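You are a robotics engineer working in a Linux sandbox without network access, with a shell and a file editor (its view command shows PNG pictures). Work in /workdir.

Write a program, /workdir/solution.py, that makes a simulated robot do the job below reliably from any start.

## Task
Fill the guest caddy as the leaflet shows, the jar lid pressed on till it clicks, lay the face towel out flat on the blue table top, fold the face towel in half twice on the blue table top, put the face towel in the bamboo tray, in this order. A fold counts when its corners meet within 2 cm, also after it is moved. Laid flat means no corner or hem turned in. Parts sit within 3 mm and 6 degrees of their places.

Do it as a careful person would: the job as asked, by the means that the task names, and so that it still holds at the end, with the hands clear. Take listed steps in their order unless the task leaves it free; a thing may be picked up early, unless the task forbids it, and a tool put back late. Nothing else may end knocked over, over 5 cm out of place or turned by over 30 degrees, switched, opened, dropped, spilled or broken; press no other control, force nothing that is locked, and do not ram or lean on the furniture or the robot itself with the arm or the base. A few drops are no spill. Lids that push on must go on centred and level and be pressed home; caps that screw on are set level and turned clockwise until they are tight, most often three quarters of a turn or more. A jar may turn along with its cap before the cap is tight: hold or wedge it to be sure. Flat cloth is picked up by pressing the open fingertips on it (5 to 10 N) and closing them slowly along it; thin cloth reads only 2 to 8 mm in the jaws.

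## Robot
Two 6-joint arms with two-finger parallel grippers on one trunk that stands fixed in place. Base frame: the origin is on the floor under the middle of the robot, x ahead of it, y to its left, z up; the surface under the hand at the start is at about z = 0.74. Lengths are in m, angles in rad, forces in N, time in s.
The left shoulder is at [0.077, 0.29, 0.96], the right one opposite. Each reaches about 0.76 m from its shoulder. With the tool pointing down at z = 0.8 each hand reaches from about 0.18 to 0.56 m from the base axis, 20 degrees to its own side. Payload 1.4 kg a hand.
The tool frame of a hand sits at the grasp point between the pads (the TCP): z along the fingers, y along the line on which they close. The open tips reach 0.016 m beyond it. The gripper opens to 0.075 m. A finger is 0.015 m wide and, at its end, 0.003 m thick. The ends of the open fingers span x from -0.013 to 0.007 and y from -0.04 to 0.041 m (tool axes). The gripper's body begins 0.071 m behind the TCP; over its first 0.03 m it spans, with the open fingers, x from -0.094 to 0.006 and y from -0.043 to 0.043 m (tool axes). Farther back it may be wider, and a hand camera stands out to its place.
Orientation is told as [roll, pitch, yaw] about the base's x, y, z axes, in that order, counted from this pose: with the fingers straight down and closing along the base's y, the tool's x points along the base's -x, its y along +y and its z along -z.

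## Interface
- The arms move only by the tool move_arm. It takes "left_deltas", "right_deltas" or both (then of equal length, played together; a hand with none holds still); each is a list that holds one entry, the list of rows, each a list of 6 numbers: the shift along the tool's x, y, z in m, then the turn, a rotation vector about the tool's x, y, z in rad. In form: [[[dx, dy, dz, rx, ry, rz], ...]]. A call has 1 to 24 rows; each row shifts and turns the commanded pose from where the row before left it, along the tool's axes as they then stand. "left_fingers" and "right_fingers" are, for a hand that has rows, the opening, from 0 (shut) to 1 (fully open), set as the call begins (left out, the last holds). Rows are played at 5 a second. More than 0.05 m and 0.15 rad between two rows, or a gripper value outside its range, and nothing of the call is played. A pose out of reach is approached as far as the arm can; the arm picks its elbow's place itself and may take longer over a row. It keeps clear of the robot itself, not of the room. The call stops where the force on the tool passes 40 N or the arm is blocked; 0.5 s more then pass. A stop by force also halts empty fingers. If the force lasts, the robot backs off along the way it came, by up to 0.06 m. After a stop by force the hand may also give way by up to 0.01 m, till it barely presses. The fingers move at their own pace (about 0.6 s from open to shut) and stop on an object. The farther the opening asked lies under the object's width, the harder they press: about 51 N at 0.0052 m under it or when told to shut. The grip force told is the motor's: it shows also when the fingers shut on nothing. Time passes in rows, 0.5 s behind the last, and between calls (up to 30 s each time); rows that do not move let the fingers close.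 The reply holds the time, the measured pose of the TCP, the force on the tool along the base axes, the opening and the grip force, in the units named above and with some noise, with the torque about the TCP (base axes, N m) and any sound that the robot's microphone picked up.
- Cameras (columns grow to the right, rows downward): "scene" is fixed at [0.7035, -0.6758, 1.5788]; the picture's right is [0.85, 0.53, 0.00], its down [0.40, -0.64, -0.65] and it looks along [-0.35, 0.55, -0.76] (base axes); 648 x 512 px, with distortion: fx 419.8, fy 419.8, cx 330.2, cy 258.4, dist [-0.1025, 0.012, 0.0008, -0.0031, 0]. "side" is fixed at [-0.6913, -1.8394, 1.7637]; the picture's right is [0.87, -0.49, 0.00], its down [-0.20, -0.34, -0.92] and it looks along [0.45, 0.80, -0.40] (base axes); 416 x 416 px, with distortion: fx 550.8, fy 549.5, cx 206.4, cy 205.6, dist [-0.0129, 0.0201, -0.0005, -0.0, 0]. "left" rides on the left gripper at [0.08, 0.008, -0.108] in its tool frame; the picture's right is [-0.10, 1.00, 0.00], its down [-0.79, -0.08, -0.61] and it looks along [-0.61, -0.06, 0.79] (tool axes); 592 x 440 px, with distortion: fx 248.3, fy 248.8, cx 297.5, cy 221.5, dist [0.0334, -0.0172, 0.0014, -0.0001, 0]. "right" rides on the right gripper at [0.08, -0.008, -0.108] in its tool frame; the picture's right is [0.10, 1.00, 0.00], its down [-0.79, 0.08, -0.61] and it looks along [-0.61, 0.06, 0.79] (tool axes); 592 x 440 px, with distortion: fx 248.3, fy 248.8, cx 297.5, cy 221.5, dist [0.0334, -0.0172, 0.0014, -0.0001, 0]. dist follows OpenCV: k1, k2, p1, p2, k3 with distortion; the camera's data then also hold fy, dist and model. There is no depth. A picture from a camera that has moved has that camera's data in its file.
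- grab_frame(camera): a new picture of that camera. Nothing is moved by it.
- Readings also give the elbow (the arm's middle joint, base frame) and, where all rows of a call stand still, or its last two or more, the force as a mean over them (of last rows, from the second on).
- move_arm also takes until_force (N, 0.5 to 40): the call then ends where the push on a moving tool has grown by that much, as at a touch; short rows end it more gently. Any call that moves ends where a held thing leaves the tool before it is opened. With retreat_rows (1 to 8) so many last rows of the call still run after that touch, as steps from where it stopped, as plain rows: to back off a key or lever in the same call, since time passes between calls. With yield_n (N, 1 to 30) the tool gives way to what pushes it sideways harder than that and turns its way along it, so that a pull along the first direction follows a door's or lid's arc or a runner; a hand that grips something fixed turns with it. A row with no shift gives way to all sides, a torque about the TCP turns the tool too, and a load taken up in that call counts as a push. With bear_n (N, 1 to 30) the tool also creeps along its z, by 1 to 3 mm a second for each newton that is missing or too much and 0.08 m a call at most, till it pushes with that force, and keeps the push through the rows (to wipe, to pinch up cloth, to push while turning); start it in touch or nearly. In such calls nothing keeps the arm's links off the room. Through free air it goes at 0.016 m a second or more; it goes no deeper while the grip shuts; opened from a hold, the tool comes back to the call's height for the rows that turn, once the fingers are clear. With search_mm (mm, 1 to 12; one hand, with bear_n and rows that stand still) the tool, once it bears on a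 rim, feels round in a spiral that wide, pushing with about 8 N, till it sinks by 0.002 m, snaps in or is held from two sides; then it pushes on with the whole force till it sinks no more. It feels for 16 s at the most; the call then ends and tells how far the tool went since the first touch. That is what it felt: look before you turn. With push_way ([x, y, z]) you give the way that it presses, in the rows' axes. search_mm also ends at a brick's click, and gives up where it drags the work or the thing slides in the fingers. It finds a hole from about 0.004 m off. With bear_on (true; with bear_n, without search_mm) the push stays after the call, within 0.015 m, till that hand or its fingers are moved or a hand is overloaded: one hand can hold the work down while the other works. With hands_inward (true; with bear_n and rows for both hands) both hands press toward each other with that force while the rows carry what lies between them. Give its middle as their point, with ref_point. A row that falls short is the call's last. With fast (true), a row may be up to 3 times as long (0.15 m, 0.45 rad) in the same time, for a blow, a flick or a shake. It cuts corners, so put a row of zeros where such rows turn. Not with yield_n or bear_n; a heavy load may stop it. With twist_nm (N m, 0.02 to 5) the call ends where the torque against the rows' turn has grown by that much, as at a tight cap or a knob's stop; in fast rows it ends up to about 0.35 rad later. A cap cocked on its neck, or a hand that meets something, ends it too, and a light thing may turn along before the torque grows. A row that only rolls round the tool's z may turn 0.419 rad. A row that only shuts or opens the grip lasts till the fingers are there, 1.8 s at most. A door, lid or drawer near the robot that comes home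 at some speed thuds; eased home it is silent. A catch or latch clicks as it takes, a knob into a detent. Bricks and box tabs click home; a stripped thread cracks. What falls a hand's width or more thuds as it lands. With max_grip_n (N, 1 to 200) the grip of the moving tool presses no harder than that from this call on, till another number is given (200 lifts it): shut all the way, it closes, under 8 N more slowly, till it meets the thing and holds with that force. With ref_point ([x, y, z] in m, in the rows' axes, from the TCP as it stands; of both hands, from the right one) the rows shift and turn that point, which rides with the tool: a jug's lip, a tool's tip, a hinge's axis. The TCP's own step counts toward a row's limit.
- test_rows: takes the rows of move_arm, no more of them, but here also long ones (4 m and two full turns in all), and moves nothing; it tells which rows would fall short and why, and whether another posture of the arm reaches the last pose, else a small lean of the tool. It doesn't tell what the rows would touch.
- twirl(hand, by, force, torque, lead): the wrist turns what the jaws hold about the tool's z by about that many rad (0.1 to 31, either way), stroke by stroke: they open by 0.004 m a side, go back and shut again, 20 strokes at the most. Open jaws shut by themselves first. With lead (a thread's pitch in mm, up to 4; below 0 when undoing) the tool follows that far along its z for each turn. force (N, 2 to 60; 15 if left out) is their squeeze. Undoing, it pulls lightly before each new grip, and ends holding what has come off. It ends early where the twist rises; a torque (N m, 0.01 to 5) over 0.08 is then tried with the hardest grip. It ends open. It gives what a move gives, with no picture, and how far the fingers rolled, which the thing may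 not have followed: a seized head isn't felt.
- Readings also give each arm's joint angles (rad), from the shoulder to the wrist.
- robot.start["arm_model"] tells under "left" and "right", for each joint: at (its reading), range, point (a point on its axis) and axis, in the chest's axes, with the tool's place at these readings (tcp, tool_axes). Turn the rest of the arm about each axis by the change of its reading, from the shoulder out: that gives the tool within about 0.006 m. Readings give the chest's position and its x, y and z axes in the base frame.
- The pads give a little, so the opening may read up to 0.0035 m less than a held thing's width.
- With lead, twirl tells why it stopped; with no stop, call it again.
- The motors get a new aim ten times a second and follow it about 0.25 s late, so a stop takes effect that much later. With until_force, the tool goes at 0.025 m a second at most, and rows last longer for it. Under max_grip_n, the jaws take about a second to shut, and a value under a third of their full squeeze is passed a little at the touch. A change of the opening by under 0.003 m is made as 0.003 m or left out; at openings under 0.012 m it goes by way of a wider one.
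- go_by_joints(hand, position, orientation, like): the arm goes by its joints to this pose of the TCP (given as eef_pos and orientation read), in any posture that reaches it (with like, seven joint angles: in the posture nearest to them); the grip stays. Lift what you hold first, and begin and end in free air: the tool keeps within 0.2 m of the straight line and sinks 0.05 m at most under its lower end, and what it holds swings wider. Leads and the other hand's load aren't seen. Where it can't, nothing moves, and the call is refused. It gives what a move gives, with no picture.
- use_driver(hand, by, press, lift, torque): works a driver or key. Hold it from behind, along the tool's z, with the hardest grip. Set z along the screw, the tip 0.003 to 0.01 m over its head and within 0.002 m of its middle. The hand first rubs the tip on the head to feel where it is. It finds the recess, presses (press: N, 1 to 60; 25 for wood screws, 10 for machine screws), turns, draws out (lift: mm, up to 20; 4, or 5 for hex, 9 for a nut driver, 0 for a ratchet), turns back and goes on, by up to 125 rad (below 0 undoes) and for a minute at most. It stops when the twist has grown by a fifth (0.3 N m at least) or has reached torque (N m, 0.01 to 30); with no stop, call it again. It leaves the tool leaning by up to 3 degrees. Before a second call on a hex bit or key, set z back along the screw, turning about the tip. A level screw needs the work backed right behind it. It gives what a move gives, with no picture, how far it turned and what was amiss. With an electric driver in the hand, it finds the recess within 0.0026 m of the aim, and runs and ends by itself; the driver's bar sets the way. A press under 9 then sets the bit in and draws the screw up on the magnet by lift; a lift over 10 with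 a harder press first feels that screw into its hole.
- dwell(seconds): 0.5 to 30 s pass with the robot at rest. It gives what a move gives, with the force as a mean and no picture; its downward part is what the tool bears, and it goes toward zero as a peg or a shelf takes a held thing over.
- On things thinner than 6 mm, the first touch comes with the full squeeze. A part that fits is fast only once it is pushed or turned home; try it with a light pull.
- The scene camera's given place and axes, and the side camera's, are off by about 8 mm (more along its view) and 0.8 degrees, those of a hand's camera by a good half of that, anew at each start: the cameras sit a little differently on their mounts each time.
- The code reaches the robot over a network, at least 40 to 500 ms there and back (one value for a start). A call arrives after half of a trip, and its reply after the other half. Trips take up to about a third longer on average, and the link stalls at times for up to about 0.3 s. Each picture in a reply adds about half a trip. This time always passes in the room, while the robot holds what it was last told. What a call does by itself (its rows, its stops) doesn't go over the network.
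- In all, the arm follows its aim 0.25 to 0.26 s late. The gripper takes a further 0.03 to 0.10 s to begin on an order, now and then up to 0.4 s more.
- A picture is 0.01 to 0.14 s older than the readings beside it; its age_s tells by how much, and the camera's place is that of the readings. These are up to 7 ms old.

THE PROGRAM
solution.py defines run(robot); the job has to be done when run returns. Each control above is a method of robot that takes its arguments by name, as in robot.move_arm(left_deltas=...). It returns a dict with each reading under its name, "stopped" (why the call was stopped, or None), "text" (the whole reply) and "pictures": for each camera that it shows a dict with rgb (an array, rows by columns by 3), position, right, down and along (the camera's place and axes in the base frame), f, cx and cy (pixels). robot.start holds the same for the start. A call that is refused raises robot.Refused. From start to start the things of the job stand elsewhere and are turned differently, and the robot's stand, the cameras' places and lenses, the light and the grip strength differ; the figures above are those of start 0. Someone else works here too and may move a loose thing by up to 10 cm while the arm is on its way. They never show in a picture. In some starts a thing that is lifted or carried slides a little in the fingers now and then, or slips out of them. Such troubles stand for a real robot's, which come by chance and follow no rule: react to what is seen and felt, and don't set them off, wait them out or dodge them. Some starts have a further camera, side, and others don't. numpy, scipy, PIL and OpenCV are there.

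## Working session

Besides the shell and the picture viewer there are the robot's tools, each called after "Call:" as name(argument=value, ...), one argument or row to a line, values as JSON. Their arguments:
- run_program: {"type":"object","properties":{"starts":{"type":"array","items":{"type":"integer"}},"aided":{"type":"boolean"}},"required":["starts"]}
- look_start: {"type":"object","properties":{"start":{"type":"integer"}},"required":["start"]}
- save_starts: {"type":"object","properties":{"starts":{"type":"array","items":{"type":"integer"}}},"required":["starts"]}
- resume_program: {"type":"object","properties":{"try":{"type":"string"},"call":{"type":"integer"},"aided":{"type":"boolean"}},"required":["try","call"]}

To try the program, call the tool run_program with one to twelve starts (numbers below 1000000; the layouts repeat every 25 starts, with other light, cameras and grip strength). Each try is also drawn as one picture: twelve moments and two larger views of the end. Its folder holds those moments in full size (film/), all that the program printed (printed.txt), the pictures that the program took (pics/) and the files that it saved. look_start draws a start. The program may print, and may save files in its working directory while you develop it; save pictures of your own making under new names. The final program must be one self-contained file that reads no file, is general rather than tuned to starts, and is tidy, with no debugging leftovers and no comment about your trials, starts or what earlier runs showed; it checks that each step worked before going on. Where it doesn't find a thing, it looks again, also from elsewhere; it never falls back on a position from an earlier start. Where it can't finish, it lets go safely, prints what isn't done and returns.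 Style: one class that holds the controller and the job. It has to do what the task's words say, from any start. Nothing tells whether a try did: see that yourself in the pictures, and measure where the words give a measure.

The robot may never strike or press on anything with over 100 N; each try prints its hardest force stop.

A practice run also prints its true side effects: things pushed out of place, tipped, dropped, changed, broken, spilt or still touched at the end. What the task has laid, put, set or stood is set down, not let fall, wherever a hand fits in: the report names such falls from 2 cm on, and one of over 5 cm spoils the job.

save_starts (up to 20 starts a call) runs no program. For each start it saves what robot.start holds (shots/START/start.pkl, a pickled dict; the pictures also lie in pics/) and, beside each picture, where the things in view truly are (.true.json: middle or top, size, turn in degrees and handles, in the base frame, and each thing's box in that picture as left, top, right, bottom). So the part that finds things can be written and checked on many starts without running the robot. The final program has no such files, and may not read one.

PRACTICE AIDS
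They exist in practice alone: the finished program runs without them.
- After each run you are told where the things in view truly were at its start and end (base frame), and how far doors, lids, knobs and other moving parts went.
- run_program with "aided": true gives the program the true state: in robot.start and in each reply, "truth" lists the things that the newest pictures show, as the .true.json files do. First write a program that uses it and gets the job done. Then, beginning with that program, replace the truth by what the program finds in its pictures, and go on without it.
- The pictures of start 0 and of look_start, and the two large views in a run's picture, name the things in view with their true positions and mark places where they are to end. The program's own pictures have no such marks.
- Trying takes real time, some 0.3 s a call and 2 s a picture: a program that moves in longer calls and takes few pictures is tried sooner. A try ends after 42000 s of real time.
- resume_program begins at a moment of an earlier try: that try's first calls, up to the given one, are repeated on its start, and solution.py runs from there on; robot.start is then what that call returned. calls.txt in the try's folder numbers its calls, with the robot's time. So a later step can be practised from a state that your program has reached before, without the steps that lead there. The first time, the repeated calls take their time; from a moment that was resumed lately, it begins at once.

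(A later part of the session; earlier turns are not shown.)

```bash
cd /workdir && cat runs/062_start301/log.txt | cut -c1-220 | head -20; cat src/37_body.py; ls runs/062_start301/film | head -20
```

```text
[90 0] start    w 24 f [0, -3, 7, 8] o [0, -2, -19, 5] z [3, 9, 25, 25] tip [79, 62, 202] j 74.8 F [4.0, -1.0, -1.0]
[90 0] corner [2, -16]
[92 171] near right [298, -312] [-1, -3]
[93 173] settle tries 0 err [-0.6, 0.4, -0.7] from [-0.6, 0.4, -0.7] 
[94 175] STOP stopped in row 6 (right hand): the force on the tool passed its limit at 40 N (the readings are from after the stop); the commanded pose is now the measured one
[95 175] scoop    w 24 f [0, -3, 7, 8] o [0, -2, -19, 5] z [3, 9, 25, 25] tip [131, 34, 14] j 60.2 F [-0.0, 0.0, 2.0]
[98 178] look [[437, -336, 765], [450, -320, 749], [447, -318, 743], [440, -312, 765]] open 0.27 near [21, 4, 4, 9] wide 24 [74.5, 75.1] []
[98 178] see_towel neat [2, 3] seen 1.00 area 0.0225 [[314, -168], [298, -310], [442, -334], [467, -178]] sides [143, 146, 158, 154] missing [6, 2, 2, 5] misfit 4 rag [5, 11, 10] hems [1.2, 1.8, 2.2]
[100 182] near right [298, -313] [-1, -3]
[102 186] settle tries 1 err [-1.1, -0.3, -1.4] from [1.6, -0.8, 1.3] 
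[104 189] STOP stopped in row 2 (right hand): the force on the tool passed its limit at 40 N (the readings are from after the stop); the commanded pose is now the measured one
[105 190] grip [(0.0449, 0.1)]
[107 193] scoop    w 25 f [22, 19, 31, 30] o [-12, -14, -29, -5] z [3, 9, 25, 25] tip [191, 37, 68] j 44.9 F [-0.0, 0.0, -3.0]
[107 193] Traceback (most recent call last):
  File "solution.py", line 2582, in run
    main(tap)
    ~~~~^^^^^
  File "solution.py", line 2778, in main
    exec(DO, globals(), dict(J=J, q=q))
    ~~~~^^^^^^^^^^^^^^^^^^^^^^^^^^^^^^^


# ---------------------------------------------------------------------------- keeping clear

TIP = np.array([0.001, 0.0, 0.016])   # middle of the fingers' ends, in the tool frame
PAD = np.array([-0.002, 0.0, 0.016])  # where the pads take a part, at their ends


def block(x, y, z, step=0.018):
    """Points all over a box, given by its ranges."""
    lines = [np.linspace(low, high, int((high - low) / step) + 2) for low, high in (x, y, z)]
    return np.array(list(product(*lines)))


HAND_BODY = np.vstack([
    block((-0.094, 0.007), (-0.046, 0.046), (-0.1, -0.06)),
    block((-0.076, -0.012), (-0.032, 0.032), (-0.22, -0.1), 0.03),
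    block((-0.022, 0.022), (-0.03, 0.03), (-0.025, 0.0), 0.015) @ rot([0.0, 0.66, 0.0])
    + [0.08, 0.0, -0.108],
    block((0.0, 0.055), (-0.012, 0.012), (-0.145, -0.115))])
# Cuts through a finger: z, how far its front stands out along -x, and its thickness.
FINGER_CUTS = [(0.016, 0.006, 0.003), (0.008, 0.014, 0.0045), (-0.004, 0.026, 0.007),
               (-0.014, 0.037, 0.011), (-0.024, 0.048, 0.015), (-0.035, 0.062, 0.025),
               (-0.045, 0.075, 0.035), (-0.06, 0.094, 0.035)]
FINGER = np.vstack([block((-front, 0.008), (0.0, thick), (z, z), 0.01)
                    for z, front, thick in FINGER_CUTS])


def hand_points(p, axes, opening):
    finger = FINGER + [0.0, opening / 2, 0.0]
    return np.vstack([HAND_BODY, finger, finger * [1, -1, 1]]) @ axes.T + p


def hand_mask(view, opening):
    """Where the view's own hand hides the room."""
    canvas, level = np.zeros_like(view.dark), FINGER[:, 2]
    pieces = [FINGER[(level <= low[0]) & (level >= high[0])] + [0.0, opening / 2, 0.0]
              for low, high in zip(FINGER_CUTS, FINGER_CUTS[1:])]
    draw_bodies(canvas, view, pieces + [piece * [1, -1, 1] for piece in pieces]
                + [block((-0.094, 0.007), (-0.075, 0.075), (-0.1, -0.06), 0.2)],
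                view.tcp, view.tool)
    thick = cv2.morphologyEx(view.dark, cv2.MORPH_OPEN, np.ones((25, 25), np.uint8))
    thick[:len(thick) // 2] = 0
    return (cv2.dilate(canvas, np.ones((13, 13), np.uint8)) & view.dark
            | cv2.erode(canvas, np.ones((9, 9), np.uint8)) | thick)


def solid(p, axes, size, corner=0.0):
    """A box with rounded upright edges; p is the middle of its foot, size as for a shape."""
    return Record(middle=p + axes[:, 2] * size[2] / 2, axes=axes, corner=corner,
                  half=np.array([size[0] - corner, size[1] - corner, size[2] / 2]))


def solid_of(name, thing):
    size = SHAPES[name].size
    return solid(thing.p, thing.axes, size, 0.0 if SHAPES[name].period else size[0])


def gaps(points, solids):
    """The least distance from the points to each of the solids; below zero inside it."""
    least = []
    for box in solids:
        out = np.abs((points - box.middle) @ box.axes) - box.half
        aside = norm(np.maximum(out[:, :2], 0)) + np.minimum(out[:, :2].max(1), 0) - box.corner
        out = np.column_stack([aside, out[:, 2]])
        least.append((norm(np.maximum(out, 0)) + np.minimum(out.max(1), 0)).min())
    return np.array(least or [np.inf])


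def body_gap(arm, q, opening):
    """The gap between a hand and the robot's stand, its trunk and its own upper arm."""
    p, axes, joints, _ = forward(arm, q)
    upper = resampled(np.vstack([joints[0] - 0.05 * UP, joints[:3]]), 0.02, closed=False)[0]
    return min(cdist(HAND_BODY @ axes.T + p, upper).min() - 0.055,
               gaps(hand_points(p, axes, opening), [STAND, TRUNK]).min())


def arms_gap(arms, angles, opening):
    """The gap between the two arms at these joint angles."""
    balls = []
    for hand in HANDS:
        p, axes, joints, _ = forward(arms[hand], angles[hand])
        links, points = resampled(joints[1:], 0.025, closed=False)[0], hand_points(p, axes, opening)
        balls.append((np.vstack([links, points]),
                      np.repeat([0.057, 0.01], [len(links), len(points)])))
    (left, left_radii), (right, right_radii) = balls
    return (cdist(left, right) - left_radii[:, None] - right_radii).min()


STAND = solid(np.array([0.0, 0.0, 0.77]), np.eye(3), (0.166, 0.465, 0.102))
TOP = solid(np.array([0.5, 0.0, TABLE - 0.1]), np.eye(3), (0.5, 1.0, 0.1))
TRUNK = solid(np.array([0.0, 0.0, 0.81]), np.eye(3), (0.065, 0.065, 0.8))


def leaflet_solid(ends, table):
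    """The leaflet, which leans back from a lower edge of which this much was seen.  It may go on
    from either end, to its full width or as far as the map does not show bare table."""
    length, way = norm(ends[1] - ends[0]), unit(ends[1] - ends[0])
    more = np.arange(0.0, max(0.42 - length, 0.0) + 0.005, 0.005)[:, None]
    for i, outward in enumerate((-way, way)):
        x, y = ((ends[i] + more * outward - 0.02 * turned_left(way) - PLAN[0, 0]) / 0.001).T
        bare = map_coordinates(cv2.blur(table, (15, 15)), [x, y], order=0) > 0.6
        ends[i] += more[np.argmax(bare) if bare.any() else -1] * outward
    axes = yawed(heading(way) - np.pi / 2) @ rot([0.0, 0.63, 0.0])
    return solid(at(ends.mean(0), TABLE) + 0.03 * axes[:, 0], axes,
                 (0.03, norm(ends[1] - ends[0]) / 2 + 0.005, 0.33))


def tip_at(tip, axes):
    """The pose that puts the fingers' ends at a place."""
    return tip - axes @ TIP, axes


def raised(pose, height):
    return pose[0] + height * UP, pose[1]


def pose_of(spot):
    return tip_at(spot.tip, tool_axes(*spot.attitude))


def plan_cost(plan):
    return sum(option.cost for option in plan.values())
00_165s.png
01_167s.png
02_167s.png
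03_175s.png
04_175s.png
05_179s.png
06_179s.png
07_189s.png
08_189s.png
09_193s.png
10_193s.png
11_193s.png
```

View /workdir/runs/062_start301/film.png

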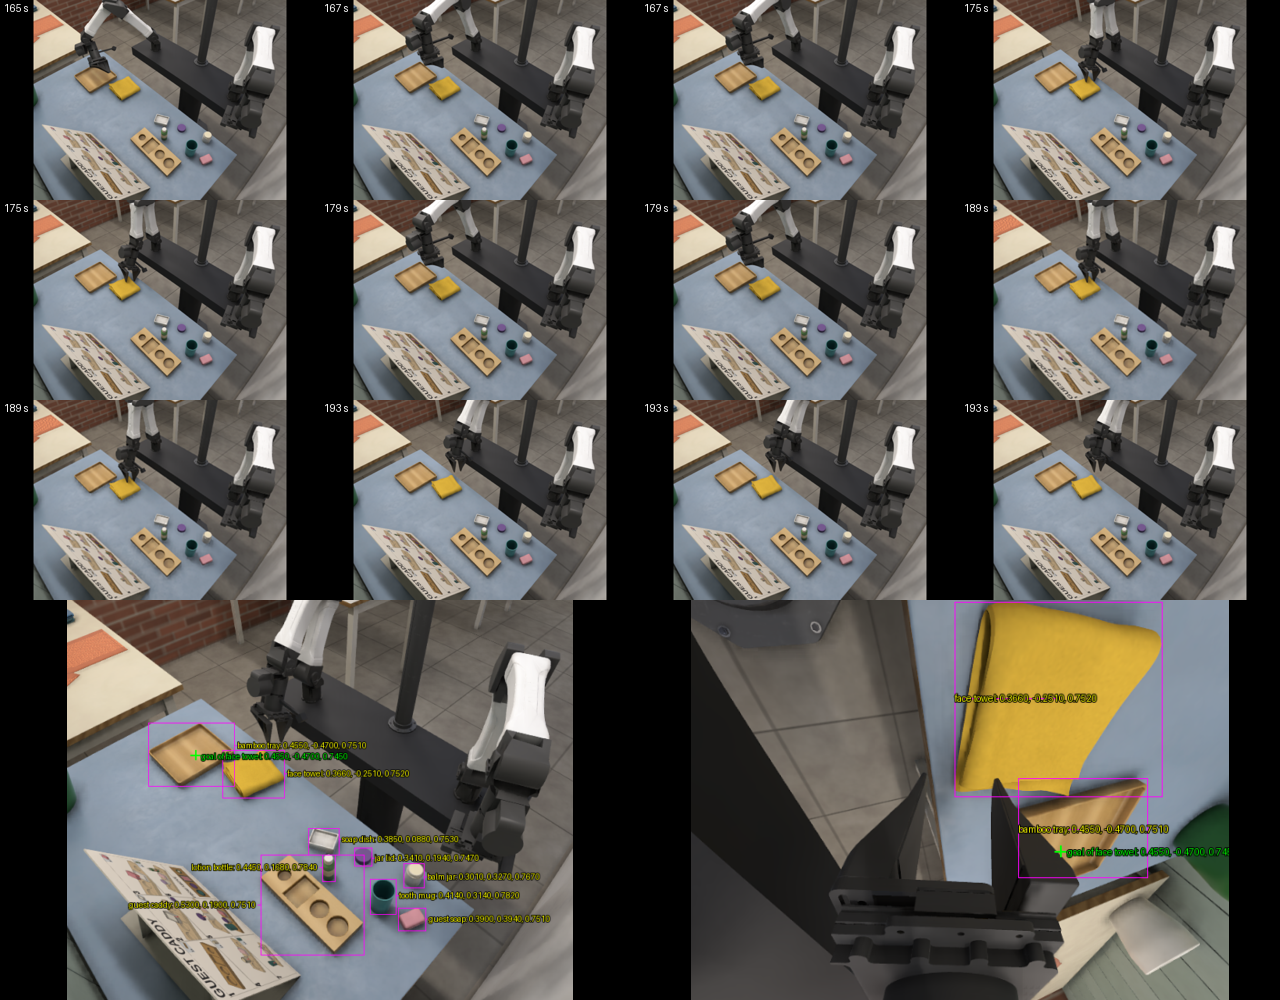

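```bash
cd /workdir/dev && python - <<'E'
from lib import *
D=pickle.load(open('/workdir/runs/062_start301/log.pkl','rb'))
for i,(n,kw,r) in enumerate(D['calls']):
    if i>=90 and n=='move_arm' and i<106: print(i+1,r['right_eef_pos'],r['right_orientation'],r['right_wrist_force'],r['right_moment'],r['right_joint angles'],len(kw['right_deltas'][0]),bool(r['stopped']))
print(D['start']['arm_model']['right'] if 'arm_model' in D['start'] else [ (a.low,a.high) if hasattr(a,'low') else vars(a).keys() for a in [D['arms']['right']]])
E
```

```text
91 [0.3103, -0.2989, 0.8152] [-0.018, -0.017, -1.637] [4.3, -0.6, -0.5] [0.08, 0.12, 0.07] [-0.159, 0.164, 0.0, 2.356, 0.637, 1.59, 1.478] 13 False
93 [0.3142, -0.2636, 0.7886] [0.398, -0.038, -1.644] [0.5, 0.2, 4.0] [0.01, 0.12, 0.03] [0.017, 0.009, 0.0, 2.801, -0.061, 1.641, 1.639] 5 False
94 [0.3136, -0.265, 0.7625] [0.395, -0.037, -1.651] [-0.5, 0.3, 1.6] [-0.02, 0.14, 0.01] [0.01, 0.171, 0.0, 2.831, -0.251, 1.639, 1.642] 8 True
96 [0.3731, -0.2481, 0.9578] [-0.019, 0.031, -0.173] [-6.9, -1.3, -2.0] [-0.08, -0.07, -0.1] [0.127, 0.372, 0.0, 1.477, 1.328, 1.58, 0.3] 13 False
99 [0.3105, -0.2995, 0.8154] [-0.014, -0.004, -1.633] [3.4, 0.0, -0.3] [0.01, 0.1, 0.07] [-0.169, 0.166, 0.0, 2.356, 0.634, 1.574, 1.463] 13 False
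101 [0.3169, -0.2648, 0.7885] [0.307, -0.025, -1.644] [-1.2, -1.8, 3.0] [0.03, 0.06, 0.02] [-0.007, 0.056, 0.0, 2.704, 0.077, 1.614, 1.628] 4 False
102 [0.3142, -0.2644, 0.7858] [0.302, -0.035, -1.646] [-0.1, -1.2, 2.1] [0.07, -0.01, 0.02] [0.005, 0.061, 0.0, 2.712, 0.072, 1.628, 1.637] 3 False
103 [0.3141, -0.265, 0.7598] [0.302, -0.024, -1.646] [-1.9, -0.5, 14.7] [-0.07, 0.42, 0.0] [-0.007, 0.202, 0.0, 2.742, -0.103, 1.614, 1.63] 8 False
104 [0.3128, -0.2637, 0.7589] [0.297, -0.021, -1.642] [-1.2, -0.9, 2.2] [-0.02, 0.07, 0.06] [-0.003, 0.206, 0.0, 2.742, -0.101, 1.611, 1.63] 5 True
105 [0.3137, -0.2643, 0.7591] [0.302, -0.021, -1.644] [-0.3, 0.6, 1.9] [-0.02, -0.04, -0.01] [-0.005, 0.206, 0.0, 2.742, -0.106, 1.611, 1.63] 2 False
106 [0.2558, -0.2554, 0.8184] [0.298, -0.024, -1.649] [-0.2, 0.0, -3.1] [0.09, -0.11, 0.02] [0.059, -0.365, 0.0, 2.85, 0.363, 1.635, 1.696] 11 False
{'at': [0.51068, 0.22148, 0.0, 1.65073, 1.26013, 1.55823, 0.50859], 'range': [[-2.58309, 3.01942], [-1.53589, 2.05949], [0.0, 0.0], [0.03491, 3.05433], [-1.53589, 1.53589], [0.03491, 3.10669], [-2.05949, 2.05949]], 'point': [[0.06, -0.3, -0.0409], [0.0774, -0.2902, 0.0], [0.0774, -0.2902, 0.0], [0.128, -0.2618, 0.2575], [0.3477, -0.1388, 0.2421], [0.3828, -0.1192, 0.1685], [0.3484, -0.1379, 0.1328]], 'axis': [[0.0, 0.0, 1.0], [-0.4888, 0.8724, 0.0], [0.0, 0.0, 0.0], [-0.4888, 0.8724, 0.0], [-0.4888, 0.8724, 0.0], [-0.8724, -0.4888, -0.0092], [0.0019, 0.0155, -0.9999]], 'slides': [False, False, False, False, False, False, False], 'tcp': [0.3046, -0.136, 0.0017], 'tool_axes': [[-1.0, -0.0021, -0.002], [-0.0021, 0.9999, 0.0155], [0.0019, 0.0155, -0.9999]]}
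```

```bash
cd /workdir/dev && cat > do2.txt <<'E'
m=q.mean(0); J.stroke(q,[at(m,TABLE+FIRM),at(m+[.115,.02],TABLE+FIRM)]); stack(J,"slid")
q=again(J,q+[.11,.02])
with suppress(Trouble): by_near(J,q,.06,.43,.04)
q=again(J,q)
by_near(J,q,.056,.33,.036,into=J.things["tray"].p[:2])
J.see_towel(J.things["tray"].p[:2]+.17*SQUARE,STORED.level)
E
./rr.sh do2.txt
```

```text
13:43:12
```

Call:
resume_program(
  try="056_start301",
  call=88,
  aided=true,
)

```text
start 301: the program ran to its end; ended at 245 s after 48 calls; force stops 0; side effects: none; picture: runs/063_start301/film.png
truly, at the start (base frame, m): tooth mug middle [0.414, 0.314, 0.782], turned -97.0 degrees; balm jar middle [0.301, 0.327, 0.767], turned -106.0 degrees; soap dish middle [0.385, 0.088, 0.753], turned -152.0 degrees; lotion bottle middle [0.445, 0.168, 0.784], turned -90.0 degrees; guest soap middle [0.39, 0.394, 0.751], turned -112.0 degrees; jar lid middle [0.341, 0.194, 0.747], turned -49.0 degrees; face towel middle [0.511, -0.2, 0.762], its own corners [[0.58, -0.107, 0.743], [0.553, -0.245, 0.743], [0.546, -0.296, 0.744], [0.394, -0.121, 0.749]], 31% lying open; blue table top top [0.63, -0.12, 0.74], turned -90.0 degrees; bamboo tray top [0.455, -0.47, 0.745], turned -90.0 degrees; guest caddy middle [0.53, 0.19, 0.751], turned -90.0 degrees; bamboo tray middle [0.455, -0.47, 0.751], turned -90.0 degrees
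truly, at the end (base frame, m): tooth mug middle [0.414, 0.314, 0.782], turned -97.0 degrees; balm jar middle [0.301, 0.327, 0.767], turned -106.0 degrees; soap dish middle [0.385, 0.088, 0.753], turned -152.0 degrees; lotion bottle middle [0.445, 0.168, 0.784], turned -90.0 degrees; guest soap middle [0.39, 0.394, 0.751], turned -112.0 degrees; jar lid middle [0.341, 0.194, 0.747], turned -49.0 degrees; face towel middle [0.456, -0.477, 0.758], its own corners [[0.504, -0.57, 0.766], [0.522, -0.556, 0.754], [0.517, -0.554, 0.748], [0.502, -0.539, 0.769]], 28% lying open; blue table top top [0.63, -0.12, 0.74], turned -90.0 degrees; bamboo tray top [0.455, -0.47, 0.745], turned -90.0 degrees; bamboo tray middle [0.455, -0.47, 0.751], turned -90.0 degrees
```

```bash
cd /workdir && dev/last.sh
```

```text
13:50:17
runs/063_start301
[90 0] start    w 24 f [0,-3,7,8] o [0,-2,-19,5] z [3,9,25,25] tip [79,62,202] j 74.8 F [4.0,-1.0,-1.0]
[90 0] corner [2,-16]
[93 174] slid     w 27 f [-109,-113,-105,-102] o [41,39,21,48] z [3,9,23,25] tip [-36,97,49] j 0.0 F [6.0,-0.0,-2.0]
[96 177] look [[554,-311,763],[564,-294,749],[561,-292,743],[555,-284,765]] open 0.27 near [20,4,4,10] wide 27 [74.5,74.8] []
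[96 177] see_towel neat [2,3] seen 1.00 area 0.0229 [[412,-157],[412,-298],[558,-309],[569,-147]] sides [140,147,162,157] missing [6,1,1,5] misfit 4 r
[101 186] bite [-22,51]
[102 186] scoop    w 26 f [-109,-112,-104,-101] o [40,39,21,47] z [3,9,23,25] tip [15,64,8] j 12.9 F [-3.0,-0.0,4.0]
[104 190] hang     w 32 f [-71,-76,-95,-100] o [24,24,12,40] z [44,48,66,79] tip [-73,72,178] j 9.9 F [-9.0,1.0,-2.0]
[106 192] over     w 32 f [-123,-128,-146,-151] o [34,34,22,50] z [38,43,62,74] tip [-121,83,174] j 9.9 F [-7.0,-1.0,-2.0]
[108 197] laid     w 30 f [-104,-110,-103,-96] o [21,22,10,39] z [3,9,20,24] tip [15,67,26] j 10.2 F [5.0,0.0,-3.0]
[111 201] free     w 30 f [-104,-111,-103,-96] o [21,22,10,39] z [3,9,20,24] tip [51,64,86] j 30.3 F [-0.0,-0.0,-3.0]
[114 205] look [[550,-322,760],[560,-311,749],[553,-311,743],[547,-292,764]] open 0.27 near [11,7,7,20] wide 30 [74.5,74.8] []
[114 205] see_towel neat [2,3] seen 1.00 area 0.0227 [[424,-158],[408,-294],[553,-320],[581,-161]] sides [138,148,162,157] missing [6,2,0,9] misfit 5 
[120 217] bite [-31,50]
[121 217] scoop    w 30 f [-96,-102,-92,-85] o [18,18,5,35] z [3,9,19,24] tip [13,66,12] j 8.5 F [-4.0,1.0,4.0]
[123 221] hang     w 36 f [-66,-74,-90,-99] o [13,9,-9,26] z [49,55,86,88] tip [-79,63,181] j 7.5 F [1.0,1.0,-0.0]
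[125 225] over     w 39 f [-108,-121,-141,-144] o [-210,-214,-231,-197] z [44,50,82,85] tip [-114,-164,178] j 7.5 F [-4.0,3.0,-2.0]
[127 229] laid     w 32 f [-101,-105,-89,-83] o [-224,-226,-242,-211] z [8,14,26,29] tip [20,-180,30] j 7.5 F [4.0,-2.0,-0.0]
[130 234] free     w 31 f [-101,-106,-90,-84] o [-224,-226,-242,-212] z [8,14,26,29] tip [63,-185,89] j 30.3 F [1.0,1.0,-2.0]
[136 244] look [[504,-570,766],[522,-556,754],[517,-554,748],[502,-539,769]] open 0.28 near [21,5,5,21] wide 31 [74.5,75.1] []
[136 244] see_towel neat [] seen 1.00 area 0.0237 [[395,-394],[370,-530],[513,-581],[550,-410]] sides [138,152,176,156] missing [6,3,9,15] misfit 10 r
```

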